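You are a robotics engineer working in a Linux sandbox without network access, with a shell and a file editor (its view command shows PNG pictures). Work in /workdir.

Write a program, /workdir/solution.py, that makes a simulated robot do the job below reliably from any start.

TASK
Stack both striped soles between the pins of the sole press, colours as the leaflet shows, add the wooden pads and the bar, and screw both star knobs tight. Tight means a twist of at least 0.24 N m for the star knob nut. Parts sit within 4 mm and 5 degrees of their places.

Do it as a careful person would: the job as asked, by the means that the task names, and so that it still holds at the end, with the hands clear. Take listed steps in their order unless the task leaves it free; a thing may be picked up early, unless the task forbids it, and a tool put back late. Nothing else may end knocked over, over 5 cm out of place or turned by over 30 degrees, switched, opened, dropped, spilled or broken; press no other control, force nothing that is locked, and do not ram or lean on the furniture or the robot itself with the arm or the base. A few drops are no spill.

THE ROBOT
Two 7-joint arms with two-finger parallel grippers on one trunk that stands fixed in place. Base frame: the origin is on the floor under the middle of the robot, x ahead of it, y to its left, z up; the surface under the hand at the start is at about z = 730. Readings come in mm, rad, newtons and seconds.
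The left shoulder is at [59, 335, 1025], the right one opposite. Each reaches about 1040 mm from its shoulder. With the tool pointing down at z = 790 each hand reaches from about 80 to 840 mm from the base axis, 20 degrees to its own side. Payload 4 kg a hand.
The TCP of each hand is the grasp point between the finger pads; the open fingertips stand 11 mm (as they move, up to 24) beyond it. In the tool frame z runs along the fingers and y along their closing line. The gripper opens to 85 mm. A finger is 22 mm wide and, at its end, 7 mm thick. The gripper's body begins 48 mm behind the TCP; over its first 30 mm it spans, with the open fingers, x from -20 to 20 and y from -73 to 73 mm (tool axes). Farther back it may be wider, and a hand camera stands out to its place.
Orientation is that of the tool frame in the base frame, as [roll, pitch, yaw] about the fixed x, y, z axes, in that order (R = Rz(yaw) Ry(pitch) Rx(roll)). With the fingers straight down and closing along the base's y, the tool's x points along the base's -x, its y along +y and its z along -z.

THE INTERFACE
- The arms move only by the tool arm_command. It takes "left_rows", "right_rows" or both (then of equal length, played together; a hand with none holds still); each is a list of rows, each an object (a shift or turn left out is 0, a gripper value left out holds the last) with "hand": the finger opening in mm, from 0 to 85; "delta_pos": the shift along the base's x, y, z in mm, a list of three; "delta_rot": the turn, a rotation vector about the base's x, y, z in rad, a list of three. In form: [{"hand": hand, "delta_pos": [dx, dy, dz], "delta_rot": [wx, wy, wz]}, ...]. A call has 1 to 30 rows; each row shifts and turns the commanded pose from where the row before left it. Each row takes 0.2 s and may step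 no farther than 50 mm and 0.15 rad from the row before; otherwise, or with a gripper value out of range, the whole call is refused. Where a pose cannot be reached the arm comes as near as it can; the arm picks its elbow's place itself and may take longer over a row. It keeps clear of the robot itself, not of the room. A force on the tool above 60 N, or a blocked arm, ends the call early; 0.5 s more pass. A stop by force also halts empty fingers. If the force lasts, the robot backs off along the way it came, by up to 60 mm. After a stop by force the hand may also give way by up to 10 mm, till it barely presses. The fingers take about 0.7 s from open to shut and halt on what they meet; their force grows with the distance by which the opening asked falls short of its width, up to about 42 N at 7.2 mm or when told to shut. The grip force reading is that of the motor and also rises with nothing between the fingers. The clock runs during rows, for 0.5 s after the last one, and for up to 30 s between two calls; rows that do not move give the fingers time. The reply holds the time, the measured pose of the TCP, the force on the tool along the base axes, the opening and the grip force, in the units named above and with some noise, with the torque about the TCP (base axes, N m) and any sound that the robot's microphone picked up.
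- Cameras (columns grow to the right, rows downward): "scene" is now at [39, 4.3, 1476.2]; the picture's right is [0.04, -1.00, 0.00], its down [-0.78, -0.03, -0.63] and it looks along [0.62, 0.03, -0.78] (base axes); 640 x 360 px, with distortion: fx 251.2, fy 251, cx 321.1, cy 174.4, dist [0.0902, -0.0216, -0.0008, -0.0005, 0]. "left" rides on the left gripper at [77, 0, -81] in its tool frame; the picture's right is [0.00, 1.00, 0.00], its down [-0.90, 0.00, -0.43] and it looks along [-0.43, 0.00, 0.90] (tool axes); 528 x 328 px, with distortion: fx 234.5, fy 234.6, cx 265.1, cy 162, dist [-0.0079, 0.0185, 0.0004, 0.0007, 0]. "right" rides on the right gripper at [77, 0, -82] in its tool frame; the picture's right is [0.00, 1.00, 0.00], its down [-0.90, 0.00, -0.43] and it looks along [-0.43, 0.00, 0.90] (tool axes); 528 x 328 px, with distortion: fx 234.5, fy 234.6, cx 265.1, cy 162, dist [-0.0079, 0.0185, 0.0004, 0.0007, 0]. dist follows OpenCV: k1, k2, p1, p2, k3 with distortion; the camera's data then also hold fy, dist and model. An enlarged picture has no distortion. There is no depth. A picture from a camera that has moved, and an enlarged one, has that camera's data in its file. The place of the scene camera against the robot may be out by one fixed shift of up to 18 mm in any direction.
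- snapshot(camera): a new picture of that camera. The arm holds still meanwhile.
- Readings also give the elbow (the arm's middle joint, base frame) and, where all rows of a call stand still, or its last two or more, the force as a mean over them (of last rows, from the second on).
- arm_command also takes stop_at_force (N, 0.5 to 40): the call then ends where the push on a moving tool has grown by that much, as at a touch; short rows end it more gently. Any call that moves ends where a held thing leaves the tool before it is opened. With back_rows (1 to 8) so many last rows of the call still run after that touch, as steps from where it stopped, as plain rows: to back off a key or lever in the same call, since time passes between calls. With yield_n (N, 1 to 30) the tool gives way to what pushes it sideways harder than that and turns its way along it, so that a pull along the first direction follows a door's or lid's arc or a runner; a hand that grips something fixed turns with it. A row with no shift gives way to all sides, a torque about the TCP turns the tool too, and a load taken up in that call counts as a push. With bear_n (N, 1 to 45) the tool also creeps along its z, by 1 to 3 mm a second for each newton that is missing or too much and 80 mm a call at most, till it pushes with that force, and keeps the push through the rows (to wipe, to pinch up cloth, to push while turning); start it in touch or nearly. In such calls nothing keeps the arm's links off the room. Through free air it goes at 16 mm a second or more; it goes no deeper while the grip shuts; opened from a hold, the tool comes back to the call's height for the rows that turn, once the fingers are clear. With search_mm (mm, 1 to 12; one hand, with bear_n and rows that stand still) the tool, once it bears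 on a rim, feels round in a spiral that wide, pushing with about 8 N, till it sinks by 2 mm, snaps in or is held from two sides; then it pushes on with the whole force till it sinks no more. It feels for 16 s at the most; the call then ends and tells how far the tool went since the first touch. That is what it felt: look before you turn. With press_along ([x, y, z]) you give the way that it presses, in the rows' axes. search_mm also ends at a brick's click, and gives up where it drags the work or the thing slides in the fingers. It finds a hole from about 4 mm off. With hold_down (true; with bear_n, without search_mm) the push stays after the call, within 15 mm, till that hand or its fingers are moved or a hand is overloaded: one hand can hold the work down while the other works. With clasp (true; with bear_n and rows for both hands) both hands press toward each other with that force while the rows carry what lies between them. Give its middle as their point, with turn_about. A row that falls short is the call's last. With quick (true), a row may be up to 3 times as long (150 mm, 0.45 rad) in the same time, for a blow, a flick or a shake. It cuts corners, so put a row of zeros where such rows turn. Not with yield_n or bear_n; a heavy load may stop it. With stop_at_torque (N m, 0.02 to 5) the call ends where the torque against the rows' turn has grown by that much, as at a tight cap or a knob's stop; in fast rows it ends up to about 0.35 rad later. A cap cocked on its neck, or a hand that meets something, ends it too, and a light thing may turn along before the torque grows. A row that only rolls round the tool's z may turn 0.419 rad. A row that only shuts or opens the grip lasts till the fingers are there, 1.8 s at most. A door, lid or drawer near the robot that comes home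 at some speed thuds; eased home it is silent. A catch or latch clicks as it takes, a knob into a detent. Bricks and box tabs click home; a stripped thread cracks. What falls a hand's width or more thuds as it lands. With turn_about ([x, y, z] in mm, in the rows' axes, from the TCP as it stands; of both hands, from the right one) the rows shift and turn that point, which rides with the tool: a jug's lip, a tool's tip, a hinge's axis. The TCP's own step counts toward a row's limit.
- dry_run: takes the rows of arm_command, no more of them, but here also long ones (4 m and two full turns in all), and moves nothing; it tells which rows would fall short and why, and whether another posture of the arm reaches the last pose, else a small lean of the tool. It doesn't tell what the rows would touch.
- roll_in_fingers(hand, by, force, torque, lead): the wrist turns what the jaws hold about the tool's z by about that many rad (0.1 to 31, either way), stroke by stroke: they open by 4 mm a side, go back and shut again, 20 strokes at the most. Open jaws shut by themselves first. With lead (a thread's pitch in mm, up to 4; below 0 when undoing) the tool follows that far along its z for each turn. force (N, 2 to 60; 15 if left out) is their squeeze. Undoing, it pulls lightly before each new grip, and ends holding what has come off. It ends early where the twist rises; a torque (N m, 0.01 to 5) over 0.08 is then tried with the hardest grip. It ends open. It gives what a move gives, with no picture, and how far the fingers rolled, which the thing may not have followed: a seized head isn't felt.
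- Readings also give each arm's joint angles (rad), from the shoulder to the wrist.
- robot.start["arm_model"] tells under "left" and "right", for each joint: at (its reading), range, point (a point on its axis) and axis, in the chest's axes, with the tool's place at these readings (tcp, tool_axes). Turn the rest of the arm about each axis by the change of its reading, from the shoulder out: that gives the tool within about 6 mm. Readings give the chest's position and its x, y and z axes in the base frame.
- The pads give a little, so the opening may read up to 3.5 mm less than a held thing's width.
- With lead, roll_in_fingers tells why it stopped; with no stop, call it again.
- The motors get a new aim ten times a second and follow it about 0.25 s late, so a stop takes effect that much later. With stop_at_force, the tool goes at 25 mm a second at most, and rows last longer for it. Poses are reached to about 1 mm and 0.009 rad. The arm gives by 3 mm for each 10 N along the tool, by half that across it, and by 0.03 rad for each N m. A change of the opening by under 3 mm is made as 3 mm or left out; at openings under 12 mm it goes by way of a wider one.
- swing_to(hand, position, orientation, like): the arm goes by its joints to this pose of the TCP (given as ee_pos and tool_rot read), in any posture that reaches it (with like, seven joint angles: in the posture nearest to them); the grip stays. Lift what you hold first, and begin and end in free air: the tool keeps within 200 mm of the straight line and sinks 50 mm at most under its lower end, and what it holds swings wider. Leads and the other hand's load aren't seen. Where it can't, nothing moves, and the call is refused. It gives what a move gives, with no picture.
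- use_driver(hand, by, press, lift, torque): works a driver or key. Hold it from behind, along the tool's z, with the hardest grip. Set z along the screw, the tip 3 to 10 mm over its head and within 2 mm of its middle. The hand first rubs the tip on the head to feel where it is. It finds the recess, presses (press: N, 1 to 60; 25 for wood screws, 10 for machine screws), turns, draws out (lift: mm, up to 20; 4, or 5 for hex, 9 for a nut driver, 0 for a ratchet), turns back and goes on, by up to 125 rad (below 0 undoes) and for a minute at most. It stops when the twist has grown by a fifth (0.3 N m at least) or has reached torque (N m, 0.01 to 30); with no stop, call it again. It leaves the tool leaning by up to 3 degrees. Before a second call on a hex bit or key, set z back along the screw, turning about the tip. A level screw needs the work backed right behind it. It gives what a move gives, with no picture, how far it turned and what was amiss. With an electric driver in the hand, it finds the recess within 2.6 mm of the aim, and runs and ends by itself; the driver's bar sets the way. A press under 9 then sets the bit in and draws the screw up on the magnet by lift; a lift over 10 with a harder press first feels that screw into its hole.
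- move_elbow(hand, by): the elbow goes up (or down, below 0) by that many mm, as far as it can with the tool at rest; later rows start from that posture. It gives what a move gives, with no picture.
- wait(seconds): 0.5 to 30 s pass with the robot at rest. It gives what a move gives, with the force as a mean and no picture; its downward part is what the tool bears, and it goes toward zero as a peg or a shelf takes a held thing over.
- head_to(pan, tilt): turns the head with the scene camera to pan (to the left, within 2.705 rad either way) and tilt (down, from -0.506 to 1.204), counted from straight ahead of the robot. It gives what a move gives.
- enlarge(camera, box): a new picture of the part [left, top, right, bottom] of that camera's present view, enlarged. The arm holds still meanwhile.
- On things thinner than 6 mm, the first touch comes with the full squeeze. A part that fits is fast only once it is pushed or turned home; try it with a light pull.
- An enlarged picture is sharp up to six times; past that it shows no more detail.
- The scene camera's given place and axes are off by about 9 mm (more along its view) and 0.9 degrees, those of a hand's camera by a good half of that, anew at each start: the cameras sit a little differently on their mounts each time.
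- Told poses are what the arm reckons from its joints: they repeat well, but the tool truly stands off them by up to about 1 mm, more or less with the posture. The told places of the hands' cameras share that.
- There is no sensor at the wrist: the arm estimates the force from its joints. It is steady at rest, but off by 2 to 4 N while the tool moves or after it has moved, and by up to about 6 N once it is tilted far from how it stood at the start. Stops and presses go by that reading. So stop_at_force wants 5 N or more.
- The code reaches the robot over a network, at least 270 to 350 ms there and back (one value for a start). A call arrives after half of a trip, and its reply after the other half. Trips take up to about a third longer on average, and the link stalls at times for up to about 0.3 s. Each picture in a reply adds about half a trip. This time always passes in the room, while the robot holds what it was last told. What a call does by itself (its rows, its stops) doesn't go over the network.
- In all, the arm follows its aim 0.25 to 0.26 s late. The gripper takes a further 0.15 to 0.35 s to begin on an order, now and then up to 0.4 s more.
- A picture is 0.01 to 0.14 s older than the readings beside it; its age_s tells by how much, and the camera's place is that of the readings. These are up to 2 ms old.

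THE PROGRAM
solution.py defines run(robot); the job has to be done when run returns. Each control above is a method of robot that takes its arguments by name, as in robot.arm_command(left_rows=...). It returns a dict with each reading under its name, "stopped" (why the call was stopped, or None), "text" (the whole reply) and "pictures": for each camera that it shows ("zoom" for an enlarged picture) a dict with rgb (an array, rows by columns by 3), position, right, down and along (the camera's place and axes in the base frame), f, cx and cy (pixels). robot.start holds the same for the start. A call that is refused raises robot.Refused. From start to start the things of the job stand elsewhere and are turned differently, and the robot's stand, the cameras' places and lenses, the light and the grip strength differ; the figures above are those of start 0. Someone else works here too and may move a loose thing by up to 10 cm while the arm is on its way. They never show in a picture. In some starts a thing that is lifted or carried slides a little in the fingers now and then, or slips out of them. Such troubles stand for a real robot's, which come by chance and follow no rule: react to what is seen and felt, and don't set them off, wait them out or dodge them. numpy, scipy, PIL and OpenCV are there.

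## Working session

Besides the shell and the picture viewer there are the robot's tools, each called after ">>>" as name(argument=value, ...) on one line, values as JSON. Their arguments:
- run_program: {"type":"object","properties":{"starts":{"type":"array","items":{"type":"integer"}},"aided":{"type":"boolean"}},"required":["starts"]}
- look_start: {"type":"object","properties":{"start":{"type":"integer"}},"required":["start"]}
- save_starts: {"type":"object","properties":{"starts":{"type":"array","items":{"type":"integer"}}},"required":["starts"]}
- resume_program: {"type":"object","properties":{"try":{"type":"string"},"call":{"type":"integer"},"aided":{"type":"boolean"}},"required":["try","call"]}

Start 0 reads:
t: 0.0
left_ee_pos: [423.4, 179.2, 1063.4]
left_tool_rot: [3.141, 0.0, 3.142]
left_force: [0.0, 0.0, 0.0]
left_ft_torque: [0.0, 0.0, 0.0]
left_finger_gap: 85.0
left_finger_force: 0.1
left_joint angles: [-0.14, 0.272, -0.696, 1.553, 0.176, 1.379, 2.571]
left_elbow: [166.9, 352.0, 1431.0]
right_ee_pos: [498.3, -217.8, 1051.0]
right_tool_rot: [3.138, 0.0, 3.138]
right_force: [0.0, 0.0, 0.0]
right_ft_torque: [0.0, 0.0, 0.0]
right_finger_gap: 85.0
right_finger_force: 0.1
right_joint angles: [-0.353, 0.522, -1.0, 1.389, 0.433, 1.461, 2.506]
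right_elbow: [250.0, -409.0, 1391.9]
chest position: [0.1, 0.0, 1025.0]
chest axes: [[1.0, -0.0002, 0.0], [0.0002, 1.0, 0.0], [0.0, 0.0, 1.0]]
head pan, tilt: [0.045, 0.895]
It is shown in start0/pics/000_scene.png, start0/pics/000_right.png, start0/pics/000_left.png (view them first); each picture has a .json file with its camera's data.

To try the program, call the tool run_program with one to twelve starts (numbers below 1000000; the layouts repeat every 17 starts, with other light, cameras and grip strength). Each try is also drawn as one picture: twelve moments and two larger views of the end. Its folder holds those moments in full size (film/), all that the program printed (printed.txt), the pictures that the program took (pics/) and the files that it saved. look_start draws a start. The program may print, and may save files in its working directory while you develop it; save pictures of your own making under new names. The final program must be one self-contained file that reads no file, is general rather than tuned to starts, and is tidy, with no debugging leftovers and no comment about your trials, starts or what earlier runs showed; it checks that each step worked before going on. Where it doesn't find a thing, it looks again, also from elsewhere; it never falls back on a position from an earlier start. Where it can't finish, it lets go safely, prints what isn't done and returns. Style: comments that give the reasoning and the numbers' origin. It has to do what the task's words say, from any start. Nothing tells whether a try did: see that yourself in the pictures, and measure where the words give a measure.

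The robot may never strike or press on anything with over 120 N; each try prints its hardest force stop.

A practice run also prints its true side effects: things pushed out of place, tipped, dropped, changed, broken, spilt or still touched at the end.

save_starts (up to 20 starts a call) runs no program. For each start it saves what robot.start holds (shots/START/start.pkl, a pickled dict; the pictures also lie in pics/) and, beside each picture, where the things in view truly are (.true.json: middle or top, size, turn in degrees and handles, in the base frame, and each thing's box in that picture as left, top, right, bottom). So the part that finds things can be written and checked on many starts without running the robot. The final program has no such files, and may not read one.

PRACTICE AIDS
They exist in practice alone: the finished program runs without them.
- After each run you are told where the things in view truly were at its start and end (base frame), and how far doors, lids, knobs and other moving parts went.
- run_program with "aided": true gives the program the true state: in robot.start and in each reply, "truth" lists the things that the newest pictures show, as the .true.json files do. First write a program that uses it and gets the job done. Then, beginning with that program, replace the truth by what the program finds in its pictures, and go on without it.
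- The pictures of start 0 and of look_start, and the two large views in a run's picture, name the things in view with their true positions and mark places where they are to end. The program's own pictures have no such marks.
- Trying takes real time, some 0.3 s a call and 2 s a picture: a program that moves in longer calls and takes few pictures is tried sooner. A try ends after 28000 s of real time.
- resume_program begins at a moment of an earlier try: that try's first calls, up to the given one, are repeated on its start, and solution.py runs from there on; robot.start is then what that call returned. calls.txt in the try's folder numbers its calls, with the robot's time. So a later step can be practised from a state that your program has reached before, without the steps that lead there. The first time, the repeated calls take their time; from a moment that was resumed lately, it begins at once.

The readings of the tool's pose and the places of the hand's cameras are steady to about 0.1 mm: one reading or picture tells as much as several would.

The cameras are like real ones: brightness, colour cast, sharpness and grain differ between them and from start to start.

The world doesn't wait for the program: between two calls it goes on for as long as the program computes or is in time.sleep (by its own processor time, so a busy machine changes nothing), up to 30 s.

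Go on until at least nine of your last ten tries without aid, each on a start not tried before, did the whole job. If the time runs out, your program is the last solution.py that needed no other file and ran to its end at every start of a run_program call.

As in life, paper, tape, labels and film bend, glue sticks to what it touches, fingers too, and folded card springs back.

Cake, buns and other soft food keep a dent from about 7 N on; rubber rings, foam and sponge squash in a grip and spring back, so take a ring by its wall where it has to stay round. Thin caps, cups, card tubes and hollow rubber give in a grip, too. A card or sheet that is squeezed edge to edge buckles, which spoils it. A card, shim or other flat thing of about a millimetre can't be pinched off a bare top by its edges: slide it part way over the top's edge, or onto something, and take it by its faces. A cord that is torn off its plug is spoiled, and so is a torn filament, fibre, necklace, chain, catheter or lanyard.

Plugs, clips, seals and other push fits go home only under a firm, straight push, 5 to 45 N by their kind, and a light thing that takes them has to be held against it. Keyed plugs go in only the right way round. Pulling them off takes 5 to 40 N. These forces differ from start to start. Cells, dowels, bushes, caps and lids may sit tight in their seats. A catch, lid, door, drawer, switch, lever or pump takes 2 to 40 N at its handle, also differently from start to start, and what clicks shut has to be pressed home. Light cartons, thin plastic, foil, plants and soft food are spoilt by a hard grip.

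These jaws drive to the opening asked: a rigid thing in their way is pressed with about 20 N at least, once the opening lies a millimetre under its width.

```bash
cd /workdir; ls -laR . | head -50; cat start0/pics/*.json; nproc; free -g; python3 -c "import cv2, scipy, numpy; print(cv2.__version__, scipy.__version__, numpy.__version__)"
```

```text
.:
total 16
drwxr-xr-x  4 agent agent 4096 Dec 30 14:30 .
drwxr-xr-x 22 root  root  4096 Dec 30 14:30 ..
drwxr-xr-x  2 agent agent 4096 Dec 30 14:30 pics
drwxr-xr-x  3 agent agent 4096 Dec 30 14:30 start0

./pics:
total 8
drwxr-xr-x 2 agent agent 4096 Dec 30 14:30 .
drwxr-xr-x 4 agent agent 4096 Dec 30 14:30 ..

./start0:
total 12
drwxr-xr-x 3 agent agent 4096 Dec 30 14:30 .
drwxr-xr-x 4 agent agent 4096 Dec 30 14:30 ..
drwxr-xr-x 2 agent agent 4096 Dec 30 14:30 pics

./start0/pics:
total 860
drwxr-xr-x 2 agent agent   4096 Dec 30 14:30 .
drwxr-xr-x 3 agent agent   4096 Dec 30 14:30 ..
-rw-r--r-- 1 agent agent    268 Jan  1  1970 000_left.json
-rw-r--r-- 1 agent agent 250578 Jan  1  1970 000_left.png
-rw-r--r-- 1 agent agent    271 Jan  1  1970 000_right.json
-rw-r--r-- 1 agent agent 283855 Jan  1  1970 000_right.png
-rw-r--r-- 1 agent agent    271 Jan  1  1970 000_scene.json
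-rw-r--r-- 1 agent agent 317445 Jan  1  1970 000_scene.png
{"position": [346.7, 179.8, 1144.7], "right": [0.0006, 1.0, 0.0012], "down": [0.9023, -0.001, 0.431], "along": [0.431, 0.0008, -0.9023], "f": 234.5, "cx": 265.1, "cy": 162.0, "fy": 234.6, "dist": [-0.0079, 0.0185, 0.0004, 0.0007, 0], "model": "radial", "age_s": 0.023}{"position": [420.9, -217.8, 1133.6], "right": [0.004, 1.0, 0.0044], "down": [0.9029, -0.0055, 0.4299], "along": [0.4299, 0.0022, -0.9029], "f": 234.5, "cx": 265.1, "cy": 162.0, "fy": 234.6, "dist": [-0.0079, 0.0185, 0.0004, 0.0007, 0], "model": "radial", "age_s": 0.036}{"position": [39.0, 4.3, 1476.2], "right": [0.0445, -0.999, 0.0], "down": [-0.7794, -0.0347, -0.6256], "along": [0.625, 0.0279, -0.7801], "f": 251.2, "cx": 321.1, "cy": 174.4, "fy": 251.0, "dist": [0.0902, -0.0216, -0.0008, -0.0005, 0], "model": "radial", "age_s": 0.028}2
               total        used        free      shared  buff/cache   available
Mem:               3           0           3           0           0           3
Swap:              0           0           0
4.12.0 1.16.1 2.3.5
```

View /workdir/start0/pics/000_scene.png

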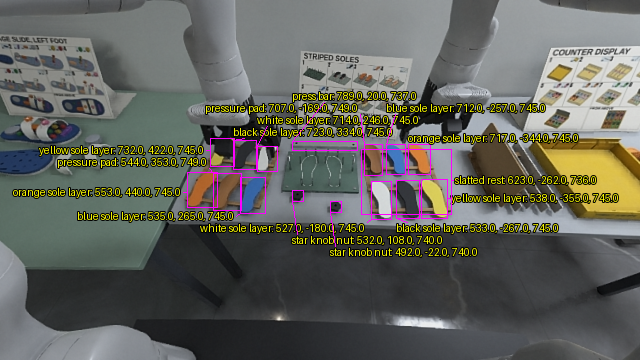

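View /workdir/start0/pics/000_right.png

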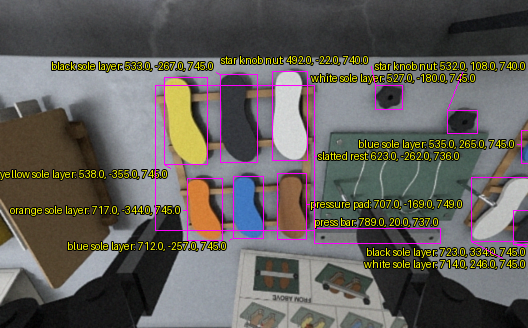

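View /workdir/start0/pics/000_left.png

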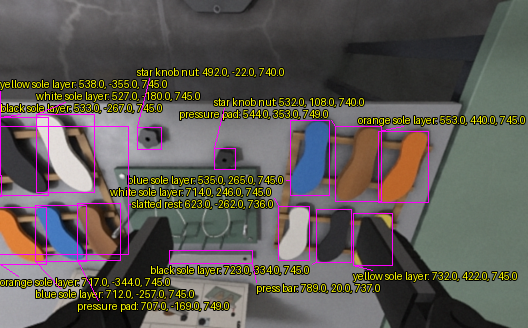

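>>> save_starts(starts=[0,1,2,3,4,5,6,7,8,9,10,11,12,13,14,15,16])

```text
shots/0: start.pkl, pics/000_scene.true.json, pics/000_right.true.json, pics/000_left.true.json
shots/1: start.pkl, pics/000_scene.true.json, pics/000_right.true.json, pics/000_left.true.json
shots/2: start.pkl, pics/000_scene.true.json, pics/000_right.true.json, pics/000_left.true.json
shots/3: start.pkl, pics/000_scene.true.json, pics/000_right.true.json, pics/000_left.true.json
shots/4: start.pkl, pics/000_scene.true.json, pics/000_right.true.json, pics/000_left.true.json
shots/5: start.pkl, pics/000_scene.true.json, pics/000_right.true.json, pics/000_left.true.json
shots/6: start.pkl, pics/000_scene.true.json, pics/000_right.true.json, pics/000_left.true.json
shots/7: start.pkl, pics/000_scene.true.json, pics/000_right.true.json, pics/000_left.true.json
shots/8: start.pkl, pics/000_scene.true.json, pics/000_right.true.json, pics/000_left.true.json
shots/9: start.pkl, pics/000_scene.true.json, pics/000_right.true.json, pics/000_left.true.json
shots/10: start.pkl, pics/000_scene.true.json, pics/000_right.true.json, pics/000_left.true.json
shots/11: start.pkl, pics/000_scene.true.json, pics/000_right.true.json, pics/000_left.true.json
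shots/12: start.pkl, pics/000_scene.true.json, pics/000_right.true.json, pics/000_left.true.json
shots/13: start.pkl, pics/000_scene.true.json, pics/000_right.true.json, pics/000_left.true.json
shots/14: start.pkl, pics/000_scene.true.json, pics/000_right.true.json, pics/000_left.true.json
shots/15: start.pkl, pics/000_scene.true.json, pics/000_right.true.json, pics/000_left.true.json
shots/16: start.pkl, pics/000_scene.true.json, pics/000_right.true.json, pics/000_left.true.json
```

>>> look_start(start=1)

```text
t: 0.0
left_ee_pos: [429.3, 164.5, 1103.9]
left_tool_rot: [3.141, 0.0, -3.142]
left_force: [0.0, 0.0, 0.0]
left_ft_torque: [0.0, 0.0, 0.0]
left_finger_gap: 85.3
left_finger_force: 0.1
left_joint angles: [0.005, 0.264, -0.559, 1.408, 0.138, 1.51, 2.585]
left_elbow: [165.9, 336.0, 1432.1]
right_ee_pos: [414.4, -201.5, 1102.7]
right_tool_rot: [-3.14, 0.007, 3.14]
right_force: [0.0, 0.0, 0.0]
right_ft_torque: [0.0, 0.0, 0.0]
right_finger_gap: 85.3
right_finger_force: 0.1
right_joint angles: [-0.476, 0.309, -1.122, 1.489, 0.283, 1.511, 2.498]
right_elbow: [164.1, -393.8, 1427.1]
chest position: [-0.1, 0.1, 1025.1]
chest axes: [[1.0, 0.0, 0.0], [0.0, 1.0, 0.0], [0.0, 0.0, 1.0]]
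head pan, tilt: [-0.14, 0.887]
pictures: runs/002_start1/pics/000_scene.png, runs/002_start1/pics/000_right.png, runs/002_start1/pics/000_left.png
```

```bash
cd /workdir; ls shots/0 shots/0/pics; cat shots/0/pics/000_scene.true.json; python3 -c "
import pickle
s=pickle.load(open('shots/0/start.pkl','rb'))
for k,v in s.items():
    if k=='pictures':
        for c,p in v.items(): print(c,{a:(b if a!='rgb' else b.shape) for a,b in p.items()})
    else: print(k,repr(v))
"
```

```text
shots/0:
pics
start.pkl

shots/0/pics:
000_left.json
000_left.png
000_left.true.json
000_right.json
000_right.png
000_right.true.json
000_scene.json
000_scene.png
000_scene.true.json
{"time_s": 0.0, "things": [{"name": "black sole layer", "centre": [723.0, 334.0, 745.0], "size": [59.0, 149.0, 6.0], "yaw": 84.0, "tilt": 180, "foot_top_z": [742.0, 748.0], "box": [233, 140, 256, 169]}, {"name": "orange sole layer", "centre": [553.0, 440.0, 745.0], "size": [59.0, 149.0, 6.0], "yaw": 84.0, "tilt": 180, "foot_top_z": [742.0, 748.0], "box": [187, 172, 217, 207]}, {"name": "white sole layer", "centre": [714.0, 246.0, 745.0], "size": [59.0, 149.0, 6.0], "yaw": 84.0, "tilt": 180, "foot_top_z": [742.0, 748.0], "box": [257, 146, 277, 171]}, {"name": "blue sole layer", "centre": [535.0, 265.0, 745.0], "size": [59.0, 149.0, 6.0], "yaw": 84.0, "tilt": 180, "foot_top_z": [742.0, 748.0], "box": [240, 177, 265, 213]}, {"name": "yellow sole layer", "centre": [732.0, 422.0, 745.0], "size": [59.0, 149.0, 6.0], "yaw": 84.0, "tilt": 180, "foot_top_z": [742.0, 748.0], "box": [210, 138, 234, 166]}, {"name": "pressure pad", "centre": [544.0, 353.0, 749.0], "size": [59.0, 149.0, 14.0], "yaw": 84.0, "tilt": 180, "foot_top_z": [742.0, 756.0], "box": [213, 173, 241, 210]}, {"name": "black sole layer", "centre": [533.0, -267.0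, 745.0], "size": [59.0, 149.0, 6.0], "yaw": -87.0, "tilt": 0, "foot_top_z": [742.0, 748.0], "box": [396, 180, 419, 218]}, {"name": "orange sole layer", "centre": [717.0, -344.0, 745.0], "size": [59.0, 149.0, 6.0], "yaw": -87.0, "tilt": 0, "foot_top_z": [742.0, 748.0], "box": [408, 144, 430, 174]}, {"name": "white sole layer", "centre": [527.0, -180.0, 745.0], "size": [59.0, 149.0, 6.0], "yaw": -87.0, "tilt": 0, "foot_top_z": [742.0, 748.0], "box": [371, 181, 391, 219]}, {"name": "blue sole layer", "centre": [712.0, -257.0, 745.0], "size": [59.0, 149.0, 6.0], "yaw": -87.0, "tilt": 0, "foot_top_z": [742.0, 748.0], "box": [386, 144, 405, 174]}, {"name": "yellow sole layer", "centre": [538.0, -355.0, 745.0], "size": [59.0, 149.0, 6.0], "yaw": -87.0, "tilt": 0, "foot_top_z": [742.0, 748.0], "box": [421, 179, 447, 218]}, {"name": "pressure pad", "centre": [707.0, -169.0, 749.0], "size": [59.0, 149.0, 14.0], "yaw": -87.0, "tilt": 0, "foot_top_z": [742.0, 756.0], "box": [364, 144, 382, 175]}, {"name": "press bar", "centre": [789.0, 20.0, 737.0], "size": [262.0, 26.0, 14.0], "yaw": -90.0, "tilt": 0, "foot_top_z": [730.0, 744.0], "box": [292, 141, 357, 150]}, {"name": "star knob nut", "centre": [532.0, 108.0, 740.0], "size": [35.0, 35.0, 21.0], "yaw": 135.0, "tilt": 0, "foot_top_z": [730.0, 751.0], "box": [292, 190, 303, 201]}, {"name": "star knob nut", "centre": [492.0, -22.0, 740.0], "size": [35.0, 35.0, 21.0], "yaw": 129.0, "tilt": 0, "foot_top_z": [730.0, 751.0], "box": [330, 201, 341, 212]}, {"name": "slatted rest", "centre": [623.0, -262.0, 736.0], "size": [256.0, 278.0, 12.0], "yaw": -87.0, "tilt": 0, "foot_top_z": [730.0, 742.0], "box": [361, 149, 451, 214]}]}stopped None
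text 't: 0.0\nleft_ee_pos: [423.4, 179.2, 1063.4]\nleft_tool_rot: [3.141, 0.0, 3.142]\nleft_force: [0.0, 0.0, 0.0]\nleft_ft_torque: [0.0, 0.0, 0.0]\nleft_finger_gap: 85.0\nleft_finger_force: 0.1\nleft_joint angles: [-0.14, 0.272, -0.696, 1.553, 0.176, 1.379, 2.571]\nleft_elbow: [166.9, 352.0, 1431.0]\nright_ee_pos: [498.3, -217.8, 1051.0]\nright_tool_rot: [3.138, 0.0, 3.138]\nright_force: [0.0, 0.0, 0.0]\nright_ft_torque: [0.0, 0.0, 0.0]\nright_finger_gap: 85.0\nright_finger_force: 0.1\nright_joint angles: [-0.353, 0.522, -1.0, 1.389, 0.433, 1.461, 2.506]\nright_elbow: [250.0, -409.0, 1391.9]\nchest position: [0.1, 0.0, 1025.0]\nchest axes: [[1.0, -0.0002, 0.0], [0.0002, 1.0, 0.0], [0.0, 0.0, 1.0]]\nhead pan, tilt: [0.045, 0.895]'
t 0.0
left_ee_pos [423.4, 179.2, 1063.4]
left_tool_rot [3.141, 0.0, 3.142]
left_force [0.0, 0.0, 0.0]
left_ft_torque [0.0, 0.0, 0.0]
left_finger_gap 85.0
left_finger_force 0.1
left_joint angles [-0.14, 0.272, -0.696, 1.553, 0.176, 1.379, 2.571]
left_elbow [166.9, 352.0, 1431.0]
right_ee_pos [498.3, -217.8, 1051.0]
right_tool_rot [3.138, 0.0, 3.138]
right_force [0.0, 0.0, 0.0]
right_ft_torque [0.0, 0.0, 0.0]
right_finger_gap 85.0
right_finger_force 0.1
right_joint angles [-0.353, 0.522, -1.0, 1.389, 0.433, 1.461, 2.506]
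right_elbow [250.0, -409.0, 1391.9]
chest position [0.1, 0.0, 1025.0]
chest axes [[1.0, -0.0002, 0.0], [0.0002, 1.0, 0.0], [0.0, 0.0, 1.0]]
head pan, tilt [0.045, 0.895]
scene {'position': array([  39. ,    4.3, 1476.2]), 'right': array([ 0.0445, -0.999 ,  0.    ]), 'down': array([-0.7794, -0.0347, -0.6256]), 'along': array([ 0.625 ,  0.0279, -0.7801]), 'f': 251.2, 'cx': 321.1, 'cy': 174.4, 'fy': 251.0, 'dist': array([ 0.0902, -0.0216, -0.0008, -0.0005,  0.    ]), 'model': 'radial', 'age_s': 0.028, 'rgb': (360, 640, 3)}
right {'position': array([ 420.9, -217.8, 1133.6]), 'right': array([0.004 , 1.    , 0.0044]), 'down': array([ 0.9029, -0.0055,  0.4299]), 'along': array([ 0.4299,  0.0022, -0.9029]), 'f': 234.5, 'cx': 265.1, 'cy': 162.0, 'fy': 234.6, 'dist': array([-0.0079,  0.0185,  0.0004,  0.0007,  0.    ]), 'model': 'radial', 'age_s': 0.036, 'rgb': (328, 528, 3)}
left {'position': array([ 346.7,  179.8, 1144.7]), 'right': array([6.0e-04, 1.0e+00, 1.2e-03]), 'down': array([ 0.9023, -0.001 ,  0.431 ]), 'along': array([ 4.310e-01,  8.000e-04, -9.023e-01]), 'f': 234.5, 'cx': 265.1, 'cy': 162.0, 'fy': 234.6, 'dist': array([-0.0079,  0.0185,  0.0004,  0.0007,  0.    ]), 'model': 'radial', 'age_s': 0.023, 'rgb': (328, 528, 3)}
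arm_model {'left': {'at': [-0.1398, 0.27175, -0.69586, 1.55352, 0.17663, 1.37951, 2.57017], 'range': [[-3.05433, 3.05433], [-2.19911, 2.19911], [-3.05433, 3.05433], [0.03491, 2.53073], [-3.05433, 3.05433], [-2.04204, 2.04204], [-3.05433, 3.05433]], 'point': [[60.0, 330.0, -128.4], [59.3, 335.3, 0.0], [114.3, 349.5, 202.7], [167.0, 352.0, 406.4], [335.9, 235.9, 368.0], [423.3, 179.5, 348.0], [423.4, 179.4, 180.5]], 'axis': [[0.0, 0.0, -1.0], [-0.1394, 0.9902, 0.0], [0.2659, 0.0374, 0.9633], [0.5045, 0.8461, -0.1721], [0.8259, -0.531, -0.1894], [0.5409, 0.8411, 0.0004], [0.0008, -0.0001, -1.0]], 'slides': [False, False, False, False, False, False, False], 'tcp': [423.5, 179.3, 38.5], 'tool_axes': [[-1.0, 0.0001, -0.0008], [0.0001, 1.0, -0.0001], [0.0008, -0.0001, -1.0]]}, 'right': {'at': [-0.35221, 0.52185, -1.00007, 1.39015, 0.43267, 1.45997, 2.50647], 'range': [[-3.05433, 3.05433], [-2.19911, 2.19911], [-3.05433, 3.05433], [0.03491, 2.53073], [-3.05433, 3.05433], [-2.04204, 2.04204], [-3.05433, 3.05433]], 'point': [[60.0, -330.0, -128.4], [58.1, -335.0, 0.0], [154.4, -377.2, 182.4], [249.7, -408.5, 367.4], [413.7, -281.3, 347.3], [498.5, -219.0, 335.8], [498.3, -218.3, 168.3]], 'axis': [[0.0, 0.0, 1.0], [0.3449, 0.9386, 0.0], [-0.468, 0.172, -0.8669], [-0.4984, 0.7587, 0.4196], [-0.802, -0.5872, 0.1092], [-0.5905, 0.807, 0.003], [0.0007, -0.0032, 1.0]], 'slides': [False, False, False, False, False, False, False], 'tcp': [498.2, -217.8, 26.3], 'tool_axes': [[-1.0, 0.0035, 0.0007], [0.0035, 1.0, 0.0032], [-0.0007, 0.0032, -1.0]]}}
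```

```bash
cd /workdir; mkdir -p tmp; python3 -c "
import cv2,numpy as np
ims=[]
for i in range(17):
    im=cv2.imread(f'shots/{i}/pics/000_scene.png')[20:260,120:520].copy()
    cv2.putText(im,str(i),(5,20),0,0.7,(0,0,255),2)
    ims.append(im)
ims+= [ims[0]*0]*3
cv2.imwrite('tmp/all.png',np.vstack([np.hstack(ims[i*4:i*4+4]) for i in range(5)]))
"
```

```text
(no output)
```

View /workdir/tmp/all.png

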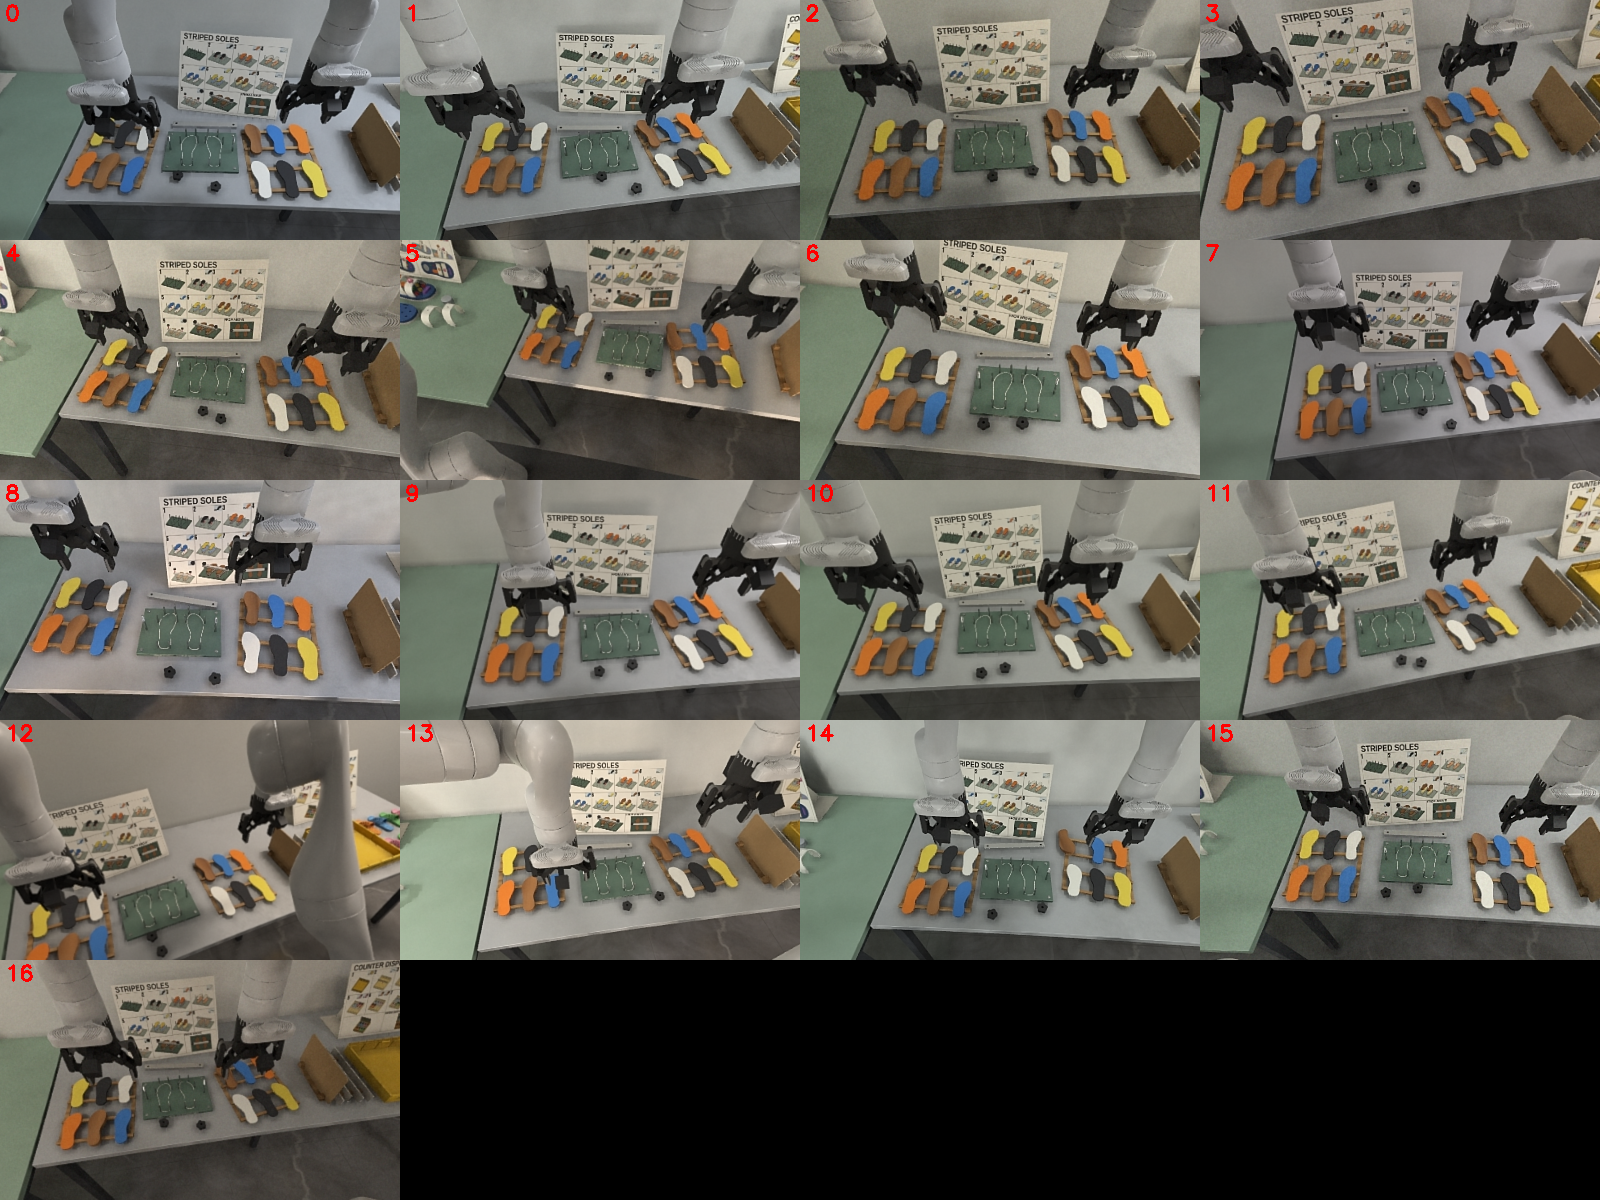

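```bash
cd /workdir; python3 -c "
import json,pickle,glob
for i in range(17):
    T={}
    for c in ['scene','left','right']:
        for t in json.load(open(f'shots/{i}/pics/000_{c}.true.json'))['things']:
            T[(t['name'],tuple(t['centre']))]=t
    s=pickle.load(open(f'shots/{i}/start.pkl','rb'))
    print(i,s['left_ee_pos'],s['left_tool_rot'],s['right_ee_pos'],s['right_tool_rot'],s['head pan, tilt'],s['chest position'], s['left_joint angles'], s['right_joint angles'])
    print('   ',' | '.join(f\"{t['name'][:6]} {t['centre'][0]:.0f},{t['centre'][1]:.0f},{t['centre'][2]:.0f} {t.get('yaw')}\" for t in T.values() if t['name'][:6] in('black ','press ','star k','slatte','pressu') or 'sole layer' not in t['name']))
"
```

```text
0 [423.4, 179.2, 1063.4] [3.141, 0.0, 3.142] [498.3, -217.8, 1051.0] [3.138, 0.0, 3.138] [0.045, 0.895] [0.1, 0.0, 1025.0] [-0.14, 0.272, -0.696, 1.553, 0.176, 1.379, 2.571] [-0.353, 0.522, -1.0, 1.389, 0.433, 1.461, 2.506]
    black  723,334,745 84.0 | pressu 544,353,749 84.0 | black  533,-267,745 -87.0 | pressu 707,-169,749 -87.0 | press  789,20,737 -90.0 | star k 532,108,740 135.0 | star k 492,-22,740 129.0 | slatte 623,-262,736 -87.0
1 [429.3, 164.5, 1103.9] [3.141, 0.0, -3.142] [414.4, -201.5, 1102.7] [-3.14, 0.007, 3.14] [-0.14, 0.887] [-0.1, 0.1, 1025.1] [0.005, 0.264, -0.559, 1.408, 0.138, 1.51, 2.585] [-0.476, 0.309, -1.122, 1.489, 0.283, 1.511, 2.498]
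    black  772,235,745 82.0 | pressu 594,259,749 82.0 | black  546,-394,745 -81.0 | pressu 711,-280,749 -81.0 | press  781,-55,737 -98.0 | star k 537,-70,740 99.0 | star k 475,-178,740 154.0
2 [501.5, 210.1, 1051.5] [-3.142, 0.0, 3.142] [480.8, -253.9, 1039.7] [3.141, 0.0, -3.141] [-0.07, 0.925] [-0.0, 0.2, 1024.6] [-0.274, 0.494, -0.881, 1.374, 0.377, 1.447, 2.548] [-0.581, 0.613, -1.314, 1.497, 0.592, 1.485, 2.405]
    black  671,278,745 89.0 | pressu 491,282,749 89.0 | black  502,-336,745 -95.0 | pressu 689,-264,749 -95.0 | press  740,-6,737 -99.0 | star k 487,-148,740 59.0 | star k 473,-13,740 -129.0 | slatte 581,280,736 -91.0
3 [437.1, 143.7, 1093.8] [-3.142, 0.0, 3.142] [467.2, -277.9, 1047.6] [3.141, 0.0, 3.14] [-0.199, 0.955] [-0.2, 0.1, 1024.8] [0.045, 0.311, -0.583, 1.388, 0.169, 1.494, 2.524] [-0.681, 0.565, -1.332, 1.532, 0.55, 1.477, 2.473]
    black  666,221,745 84.0 | pressu 487,239,749 84.0 | black  493,-410,745 -83.0 | pressu 661,-300,749 -83.0 | press  704,-69,737 -94.0 | star k 423,-32,740 17.0 | star k 394,-151,740 153.0 | slatte 583,-399,736 -83.0
4 [485.7, 242.9, 1038.5] [-3.141, 0.0, 3.14] [411.2, -207.2, 1089.7] [3.14, -0.005, -3.135] [0.129, 0.929] [-0.1, -0.1, 1024.9] [-0.073, 0.342, -0.384, 1.494, 0.129, 1.33, 2.822] [-0.564, 0.37, -1.265, 1.531, 0.349, 1.503, 2.442]
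    black  726,336,745 84.0 | pressu 547,356,749 84.0 | black  543,-303,745 -82.0 | pressu 709,-190,749 -82.0 | press  775,51,737 -83.0 | star k 500,37,740 106.0 | star k 478,-25,740 39.0 | slatte 637,346,736 -96.0
5 [471.7, 269.5, 1028.8] [3.141, 0.002, 3.14] [423.7, -178.2, 1092.7] [3.142, 0.002, 3.141] [0.187, 1.056] [-0.1, -0.0, 1024.9] [-0.648, 0.602, -1.33, 1.56, 0.59, 1.443, 2.426] [-0.312, 0.326, -0.984, 1.466, 0.272, 1.492, 2.473]
    black  755,349,745 85.0 | pressu 575,364,749 85.0 | black  576,-282,745 -80.0 | pressu 736,-142,749 101.0 | press  794,51,737 -83.0 | star k 533,-59,740 135.0 | star k 487,98,740 -101.0 | slatte 665,357,736 -95.0
6 [483.2, 248.2, 1079.0] [3.142, 0.0, -3.141] [520.2, -157.9, 1032.0] [3.14, 0.002, 3.14] [0.113, 0.908] [-0.0, 0.0, 1024.8] [-0.202, 0.34, -0.565, 1.395, 0.182, 1.459, 2.784] [-0.051, 0.543, -0.707, 1.302, 0.346, 1.415, 2.506]
    black  672,359,745 91.0 | pressu 492,357,749 91.0 | black  575,-291,745 -81.0 | pressu 740,-177,749 -81.0 | press  758,47,737 -86.0 | star k 469,116,740 111.0 | star k 482,6,740 -178.0 | slatte 664,-278,736 -81.0
7 [451.7, 85.1, 1083.5] [3.141, 0.0, 3.141] [456.4, -294.8, 1059.9] [3.14, 0.0, 3.141] [-0.126, 0.974] [-0.3, -0.2, 1024.9] [0.323, 0.387, -0.365, 1.281, 0.136, 1.497, 2.47] [-0.777, 0.609, -1.482, 1.539, 0.606, 1.545, 2.438]
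    black  633,175,745 88.0 | pressu 453,181,749 88.0 | black  441,-429,745 -90.0 | pressu 621,-342,749 -90.0 | press  683,-113,737 -92.0 | star k 368,-224,740 -84.0 | star k 436,-134,740 39.0 | slatte 531,-430,736 -90.0
8 [480.7, 253.0, 1072.4] [3.14, 0.0, 3.141] [443.8, -117.4, 1077.6] [-3.141, 0.0, -3.142] [0.035, 0.97] [-0.2, 0.0, 1024.7] [-0.127, 0.314, -0.431, 1.428, 0.131, 1.428, 2.838] [0.14, 0.356, -0.538, 1.374, 0.18, 1.463, 2.473]
    black  703,415,745 87.0 | pressu 523,423,749 87.0 | black  464,-236,745 -95.0 | pressu 652,-165,749 -95.0 | press  691,86,737 -100.0 | star k 375,-36,740 -53.0 | star k 392,102,740 -7.0 | slatte 554,-245,736 -95.0
9 [453.0, 81.0, 1045.4] [3.14, 0.002, -3.14] [442.5, -316.3, 1078.7] [3.141, 0.002, 3.14] [-0.099, 0.918] [0.1, 0.0, 1024.7] [0.332, 0.407, -0.356, 1.374, 0.143, 1.384, 2.452] [-0.876, 0.539, -1.484, 1.534, 0.538, 1.557, 2.539]
    black  696,195,745 85.0 | pressu 517,211,749 85.0 | black  519,-439,745 -79.0 | pressu 679,-319,749 -79.0 | press  718,-98,737 -94.0 | star k 470,-152,740 98.0 | star k 455,-39,740 55.0 | slatte 607,203,736 -95.0
10 [418.3, 190.9, 1102.7] [-3.141, -0.002, -3.142] [425.8, -173.5, 1093.2] [3.141, 0.0, -3.142] [-0.045, 0.895] [0.0, 0.2, 1024.9] [0.077, 0.19, -0.361, 1.478, 0.066, 1.487, 2.704] [-0.187, 0.291, -0.801, 1.456, 0.208, 1.482, 2.531]
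    black  728,305,745 87.0 | pressu 548,316,749 87.0 | black  561,-352,745 -77.0 | pressu 716,-225,749 -77.0 | press  796,-10,737 -91.0 | star k 469,33,740 -165.0 | star k 484,-45,740 69.0 | slatte 638,311,736 -93.0
11 [451.2, 88.3, 1053.7] [3.142, 0.0, 3.141] [473.5, -267.3, 1065.9] [3.142, 0.002, 3.14] [-0.206, 0.899] [-0.0, -0.0, 1024.8] [0.34, 0.387, -0.319, 1.372, 0.12, 1.403, 2.484] [-0.623, 0.545, -1.292, 1.463, 0.524, 1.52, 2.489]
    black  710,182,745 87.0 | pressu 530,190,749 87.0 | black  529,-441,745 -80.0 | pressu 691,-323,749 -80.0 | press  723,-120,737 -90.0 | star k 433,-182,740 121.0 | star k 455,-120,740 70.0 | slatte 621,186,736 -93.0
12 [454.3, 71.3, 1053.7] [3.142, 0.0, 3.141] [545.8, -475.5, 1009.5] [3.141, 0.0, -3.141] [-0.407, 0.806] [0.1, 0.1, 1025.0] [0.37, 0.415, -0.326, 1.33, 0.131, 1.417, 2.45] [0.188, 0.59, 0.853, 1.335, -0.438, 1.408, -2.494]
    black  702,180,745 88.0 | pressu 522,187,749 88.0 | black  526,-449,745 -91.0 | pressu 707,-364,749 -91.0 | press  717,-106,737 -89.0 | star k 484,-67,740 -47.0 | star k 419,-82,740 177.0 | slatte 616,-451,736 -91.0
13 [373.8, 39.8, 1018.0] [3.142, 0.0, 3.14] [420.9, -344.8, 1110.4] [-3.138, 0.005, 3.135] [-0.143, 0.941] [-0.0, 0.0, 1024.7] [0.415, 0.349, -0.456, 1.564, 0.159, 1.265, 2.246] [2.046, -0.628, 1.325, 1.562, 0.62, 1.719, 2.466]
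    black  697,213,745 91.0 | pressu 517,209,749 91.0 | black  496,-466,745 -82.0 | pressu 662,-355,749 -82.0 | press  721,-102,737 -95.0 | star k 411,-146,740 -94.0 | star k 434,-276,740 88.0 | slatte 608,211,736 -89.0
14 [435.9, 147.5, 1047.4] [-3.14, 0.0, -3.142] [483.1, -248.8, 1019.1] [3.142, 0.002, 3.142] [0.058, 0.956] [0.1, -0.1, 1024.8] [0.04, 0.321, -0.564, 1.522, 0.173, 1.347, 2.524] [-0.534, 0.581, -1.196, 1.538, 0.546, 1.396, 2.44]
    black  629,261,745 88.0 | pressu 449,266,749 88.0 | black  537,-328,745 -101.0 | pressu 757,-234,748 96.0 | press  725,-10,737 -85.0 | star k 389,63,740 -91.0 | star k 423,-113,740 -154.0 | slatte 625,-345,736 -101.0
15 [425.5, 174.4, 1064.9] [-3.142, 0.0, -3.141] [464.8, -281.7, 1019.2] [3.141, 0.003, -3.14] [0.056, 1.007] [0.1, -0.0, 1024.7] [-0.271, 0.337, -0.929, 1.534, 0.272, 1.408, 2.466] [-0.717, 0.686, -1.47, 1.611, 0.686, 1.473, 2.342]
    black  611,322,745 92.0 | pressu 431,316,749 92.0 | black  437,-354,745 -91.0 | pressu 619,-269,749 -91.0 | press  692,-14,737 -90.0 | star k 405,84,740 11.0 | star k 428,-29,740 -139.0 | slatte 527,-356,736 -91.0
16 [444.3, 118.7, 1074.7] [3.142, 0.0, 3.142] [418.9, -189.5, 1068.4] [-3.141, 0.002, -3.141] [-0.175, 0.935] [0.0, -0.0, 1024.7] [0.154, 0.351, -0.51, 1.384, 0.169, 1.45, 2.485] [-0.389, 0.332, -1.038, 1.557, 0.288, 1.415, 2.471]
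    black  720,269,745 88.0 | pressu 540,276,749 88.0 | black  559,-366,745 -79.0 | pressu 718,-246,749 -79.0 | press  825,-29,737 -96.0 | star k 491,-98,740 -129.0 | star k 523,38,740 -9.0 | slatte 630,273,736 -92.0
```

```bash
cd /workdir; cat > solution.py <<'EOF'
import numpy as np
def run(robot):
    print(dir(robot))
    r=robot.enlarge(camera='scene',box=[290,40,420,125])
    print(r['text'])
    print({k:v for k,v in r['pictures']['zoom'].items() if k!='rgb'}, r['pictures']['zoom']['rgb'].shape)
    r=robot.enlarge(camera='scene',box=[270,130,380,215])
    r=robot.enlarge(camera='right',box=[230,240,400,328])
    r=robot.enlarge(camera='right',box=[310,70,500,250])
    r=robot.arm_command(right_rows=[{'delta_pos':[10,20,-5]}]*10)
    print(r['text'])
    print(r.keys(), r['pictures'].keys())
    r=robot.arm_command(right_rows=[{'delta_pos':[5,0,-5],'delta_rot':[0,-0.05,0]}]*10)
    r=robot.enlarge(camera='right',box=[132,82,396,246])
    r=robot.wait(seconds=0.5)
    print(r['text'])
    print(r.keys(), r['pictures'].keys())
    print(robot.start.get('truth'))
EOF
```

```text
(no output)
```

>>> run_program(starts=[0], aided=true)

```text
start 0: the program ran to its end; ended at 9 s after 8 calls; force stops 0; side effects: none; picture: runs/003_start0/film.png
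truly, at the start (base frame, mm): black sole layer middle [723.0, 334.0, 745.0], turned 84.0 degrees; orange sole layer middle [553.0, 440.0, 745.0], turned 84.0 degrees; white sole layer middle [714.0, 246.0, 745.0], turned 84.0 degrees; blue sole layer middle [535.0, 265.0, 745.0], turned 84.0 degrees; yellow sole layer middle [732.0, 422.0, 745.0], turned 84.0 degrees; pressure pad middle [544.0, 353.0, 749.0], turned 84.0 degrees; black sole layer middle [533.0, -267.0, 745.0], turned -87.0 degrees; orange sole layer middle [717.0, -344.0, 745.0], turned -87.0 degrees; white sole layer middle [527.0, -180.0, 745.0], turned -87.0 degrees; blue sole layer middle [712.0, -257.0, 745.0], turned -87.0 degrees; yellow sole layer middle [538.0, -355.0, 745.0], turned -87.0 degrees; pressure pad middle [707.0, -169.0, 749.0], turned -87.0 degrees; press bar middle [789.0, 20.0, 737.0], turned -90.0 degrees; star knob nut middle [532.0, 108.0, 740.0], turned 135.0 degrees; star knob nut middle [492.0, -22.0, 740.0], turned 129.0 degrees; slatted rest middle [623.0, -262.0, 736.0], turned -87.0 degrees
truly, at the end (base frame, mm): black sole layer middle [723.0, 334.0, 745.0], turned 84.0 degrees; orange sole layer middle [553.0, 440.0, 745.0], turned 84.0 degrees; white sole layer middle [714.0, 246.0, 745.0], turned 84.0 degrees; blue sole layer middle [535.0, 265.0, 745.0], turned 84.0 degrees; yellow sole layer middle [732.0, 422.0, 745.0], turned 84.0 degrees; pressure pad middle [544.0, 353.0, 749.0], turned 84.0 degrees; black sole layer middle [533.0, -267.0, 745.0], turned -87.0 degrees; orange sole layer middle [717.0, -344.0, 745.0], turned -87.0 degrees; white sole layer middle [527.0, -180.0, 745.0], turned -87.0 degrees; blue sole layer middle [712.0,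 -257.0, 745.0], turned -87.0 degrees; yellow sole layer middle [538.0, -355.0, 745.0], turned -87.0 degrees; pressure pad middle [707.0, -169.0, 749.0], turned -87.0 degrees; press bar middle [789.0, 20.0, 737.0], turned -90.0 degrees; star knob nut middle [532.0, 108.0, 740.0], turned 135.0 degrees; star knob nut middle [492.0, -22.0, 740.0], turned 129.0 degrees; slatted rest middle [623.0, -262.0, 736.0], turned -87.0 degrees
e', 'right_finger_gap', 'right_finger_force', 'right_joint angles', 'right_elbow', 'chest position', 'chest axes', 'head pan, tilt', 'truth', 'pictures']) dict_keys([])
[{'name': 'black sole layer', 'centre': [723.0, 334.0, 745.0], 'size': [59.0, 149.0, 6.0], 'yaw': 84.0, 'tilt': 180, 'foot_top_z': [742.0, 748.0]}, {'name': 'orange sole layer', 'centre': [553.0, 440.0, 745.0], 'size': [59.0, 149.0, 6.0], 'yaw': 84.0, 'tilt': 180, 'foot_top_z': [742.0, 748.0]}, {'name': 'white sole layer', 'centre': [714.0, 246.0, 745.0], 'size': [59.0, 149.0, 6.0], 'yaw': 84.0, 'tilt': 180, 'foot_top_z': [742.0, 748.0]}, {'name': 'blue sole layer', 'centre': [535.0, 265.0, 745.0], 'size': [59.0, 149.0, 6.0], 'yaw': 84.0, 'tilt': 180, 'foot_top_z': [742.0, 748.0]}, {'name': 'yellow sole layer', 'centre': [732.0, 422.0, 745.0], 'size': [59.0, 149.0, 6.0], 'yaw': 84.0, 'tilt': 180, 'foot_top_z': [742.0, 748.0]}, {'name': 'pressure pad', 'centre': [544.0, 353.0, 749.0], 'size': [59.0, 149.0, 14.0], 'yaw': 84.0, 'tilt': 180, 'foot_top_z': [742.0, 756.0]}, {'name': 'black sole layer', 'centre': [533.0, -267.0, 745.0], 'size': [59.0, 149.0, 6.0], 'yaw': -87.0, 'tilt': 0, 'foot_top_z': [742.0, 748.0]}, {'name': 'orange sole layer', 'centre': [717.0, -344.0, 745.0], 'size': [59.0, 149.0, 6.0], 'yaw': -87.0, 'tilt': 0, 'foot_top_z': [742.0, 748.0]}, {'name': 'white sole layer',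 'centre': [527.0, -180.0, 745.0], 'size': [59.0, 149.0, 6.0], 'yaw': -87.0, 'tilt': 0, 'foot_top_z': [742.0, 748.0]}, {'name': 'blue sole layer', 'centre': [712.0, -257.0, 745.0], 'size': [59.0, 149.0, 6.0], 'yaw': -87.0, 'tilt': 0, 'foot_top_z': [742.0, 748.0]}, {'name': 'yellow sole layer', 'centre': [538.0, -355.0, 745.0], 'size': [59.0, 149.0, 6.0], 'yaw': -87.0, 'tilt': 0, 'foot_top_z': [742.0, 748.0]}, {'name': 'pressure pad', 'centre': [707.0, -169.0, 749.0], 'size': [59.0, 149.0, 14.0], 'yaw': -87.0, 'tilt': 0, 'foot_top_z': [742.0, 756.0]}, {'name': 'press bar', 'centre': [789.0, 20.0, 737.0], 'size': [262.0, 26.0, 14.0], 'yaw': -90.0, 'tilt': 0, 'foot_top_z': [730.0, 744.0]}, {'name': 'star knob nut', 'centre': [532.0, 108.0, 740.0], 'size': [35.0, 35.0, 21.0], 'yaw': 135.0, 'tilt': 0, 'foot_top_z': [730.0, 751.0]}, {'name': 'star knob nut', 'centre': [492.0, -22.0, 740.0], 'size': [35.0, 35.0, 21.0], 'yaw': 129.0, 'tilt': 0, 'foot_top_z': [730.0, 751.0]}, {'name': 'slatted rest', 'centre': [623.0, -262.0, 736.0], 'size': [256.0, 278.0, 12.0], 'yaw': -87.0, 'tilt': 0, 'foot_top_z': [730.0, 742.0]}]
```

```bash
cd /workdir; ls runs/003_start0 runs/003_start0/*; cut -c1-600 runs/003_start0/printed.txt | head -90; cat runs/003_start0/calls.txt
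```

```text
runs/003_start0/calls.txt
runs/003_start0/film.png
runs/003_start0/printed.txt
runs/003_start0/solution.py

runs/003_start0:
calls.txt
film
film.png
pics
printed.txt
solution.py

runs/003_start0/film:
00_0s.png
01_0s.png
02_0s.png
03_7s.png
04_7s.png
05_7s.png
06_7s.png
07_7s.png
08_7s.png
09_9s.png
10_9s.png
11_9s.png

runs/003_start0/pics:
000_left.json
000_left.png
000_right.json
000_right.png
000_scene.json
000_scene.png
001_zoom.json
001_zoom.png
002_zoom.json
002_zoom.png
003_zoom.json
003_zoom.png
004_zoom.json
004_zoom.png
008_zoom.json
008_zoom.png
['Refused', '__class__', '__delattr__', '__dict__', '__dir__', '__doc__', '__eq__', '__firstlineno__', '__format__', '__ge__', '__getattr__', '__getattribute__', '__getstate__', '__gt__', '__hash__', '__init__', '__init_subclass__', '__le__', '__lt__', '__module__', '__ne__', '__new__', '__reduce__', '__reduce_ex__', '__repr__', '__setattr__', '__sizeof__', '__static_attributes__', '__str__', '__subclasshook__', '__weakref__', '_answer', '_n', 'start']
4.34 times; it has an f, cx and cy of its own
{'position': array([  39. ,    4.3, 1476.2]), 'right': array([ 0.0448, -0.999 ,  0.    ]), 'down': array([-0.7794, -0.0349, -0.6256]), 'along': array([ 0.625 ,  0.028 , -0.7801]), 'f': 1091.0, 'cx': 175.7, 'cy': 569.5, 'age_s': 0.042} (358, 640, 3)
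t: 4.5
left_ee_pos: [423.4, 179.1, 1063.4]
left_tool_rot: [3.141, 0.002, 3.142]
left_force: [-0.1, 0.4, 0.2]
left_ft_torque: [-0.26, 0.1, -0.07]
left_finger_gap: 85.0
left_finger_force: 0.0
left_joint angles: [-0.14, 0.272, -0.696, 1.553, 0.176, 1.379, 2.569]
left_elbow: [166.9, 352.0, 1431.0]
right_ee_pos: [598.3, -17.8, 1000.6]
right_tool_rot: [-3.141, -0.003, 3.138]
right_force: [-1.1, -0.7, -1.0]
right_ft_torque: [0.06, -0.22, 0.27]
right_finger_gap: 85.0
right_finger_force: 0.0
right_joint angles: [0.284, 0.927, -0.806, 0.73, 0.614, 1.651, 2.349]
right_elbow: [382.0, -244.0, 1281.1]
right joints allow a turn about the tool's z of: [5.76, -0.698]
chest position: [0.1, 0.0, 1025.0]
chest axes: [[1.0, 0.0, 0.0], [0.0, 1.0, 0.0], [0.0, 0.0, 1.0]]
head pan, tilt: [0.045, 0.895]
dict_keys(['stopped', 'text', 't', 'left_ee_pos', 'left_tool_rot', 'left_force', 'left_ft_torque', 'left_finger_gap', 'left_finger_force', 'left_joint angles', 'left_elbow', 'right_ee_pos', 'right_tool_rot', 'right_force', 'right_ft_torque', 'right_finger_gap', 'right_finger_force', 'right_joint angles', 'right_elbow', "right joints allow a turn about the tool's z of", 'chest position', 'chest axes', 'head pan, tilt', 'truth', 'pictures']) dict_keys([])
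t: 9.1
left_ee_pos: [423.4, 179.1, 1063.4]
left_tool_rot: [3.141, 0.002, 3.142]
left_force: [-0.2, 0.3, 0.6]
left_mean force: [-0.28, 0.27, 0.56]
left_ft_torque: [-0.13, -0.02, -0.08]
left_finger_gap: 85.0
left_finger_force: 0.1
left_joint angles: [-0.14, 0.272, -0.696, 1.553, 0.176, 1.379, 2.571]
left_elbow: [166.9, 352.0, 1431.0]
right_ee_pos: [648.3, -17.8, 950.7]
right_tool_rot: [3.133, 0.499, 3.133]
right_force: [-0.1, 1.6, -0.1]
right_mean force: [-0.16, 1.53, -0.01]
right_ft_torque: [-0.09, 0.06, 0.04]
right_finger_gap: 85.0
right_finger_force: 0.0
right_joint angles: [0.269, 0.749, -0.648, 1.349, 0.955, 0.948, 1.937]
right_elbow: [335.1, -261.0, 1335.7]
chest position: [0.1, 0.0, 1025.0]
chest axes: [[1.0, 0.0, 0.0], [0.0, 1.0, 0.0], [0.0, 0.0, 1.0]]
head pan, tilt: [0.045, 0.895]
dict_keys(['stopped', 'text', 't', 'left_ee_pos', 'left_tool_rot', 'left_force', 'left_mean force', 'left_ft_torque', 'left_finger_gap', 'left_finger_force', 'left_joint angles', 'left_elbow', 'right_ee_pos', 'right_tool_rot', 'right_force', 'right_mean force', 'right_ft_torque', 'right_finger_gap', 'right_finger_force', 'right_joint angles', 'right_elbow', 'chest position', 'chest axes', 'head pan, tilt', 'truth', 'pictures']) dict_keys([])
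[{'name': 'black sole layer', 'centre': [723.0, 334.0, 745.0], 'size': [59.0, 149.0, 6.0], 'yaw': 84.0, 'tilt': 180, 'foot_top_z': [742.0, 748.0]}, {'name': 'orange sole layer', 'centre': [553.0, 440.0, 745.0], 'size': [59.0, 149.0, 6.0], 'yaw': 84.0, 'tilt': 180, 'foot_top_z': [742.0, 748.0]}, {'name': 'white sole layer', 'centre': [714.0, 246.0, 745.0], 'size': [59.0, 149.0, 6.0], 'yaw': 84.0, 'tilt': 180, 'foot_top_z': [742.0, 748.0]}, {'name': 'blue sole layer', 'centre': [535.0, 265.0, 745.0], 'size': [59.0, 149.0, 6.0], 'yaw': 84.0, 'tilt': 180, 'foot_top_z': [742.0, 748.0]}, {'name': 'y
1 0.2 s enlarge
2 0.6 s enlarge
3 1.1 s enlarge
4 1.6 s enlarge
5 4.5 s arm_command
6 7.3 s arm_command
7 7.7 s enlarge
8 9.1 s wait
```

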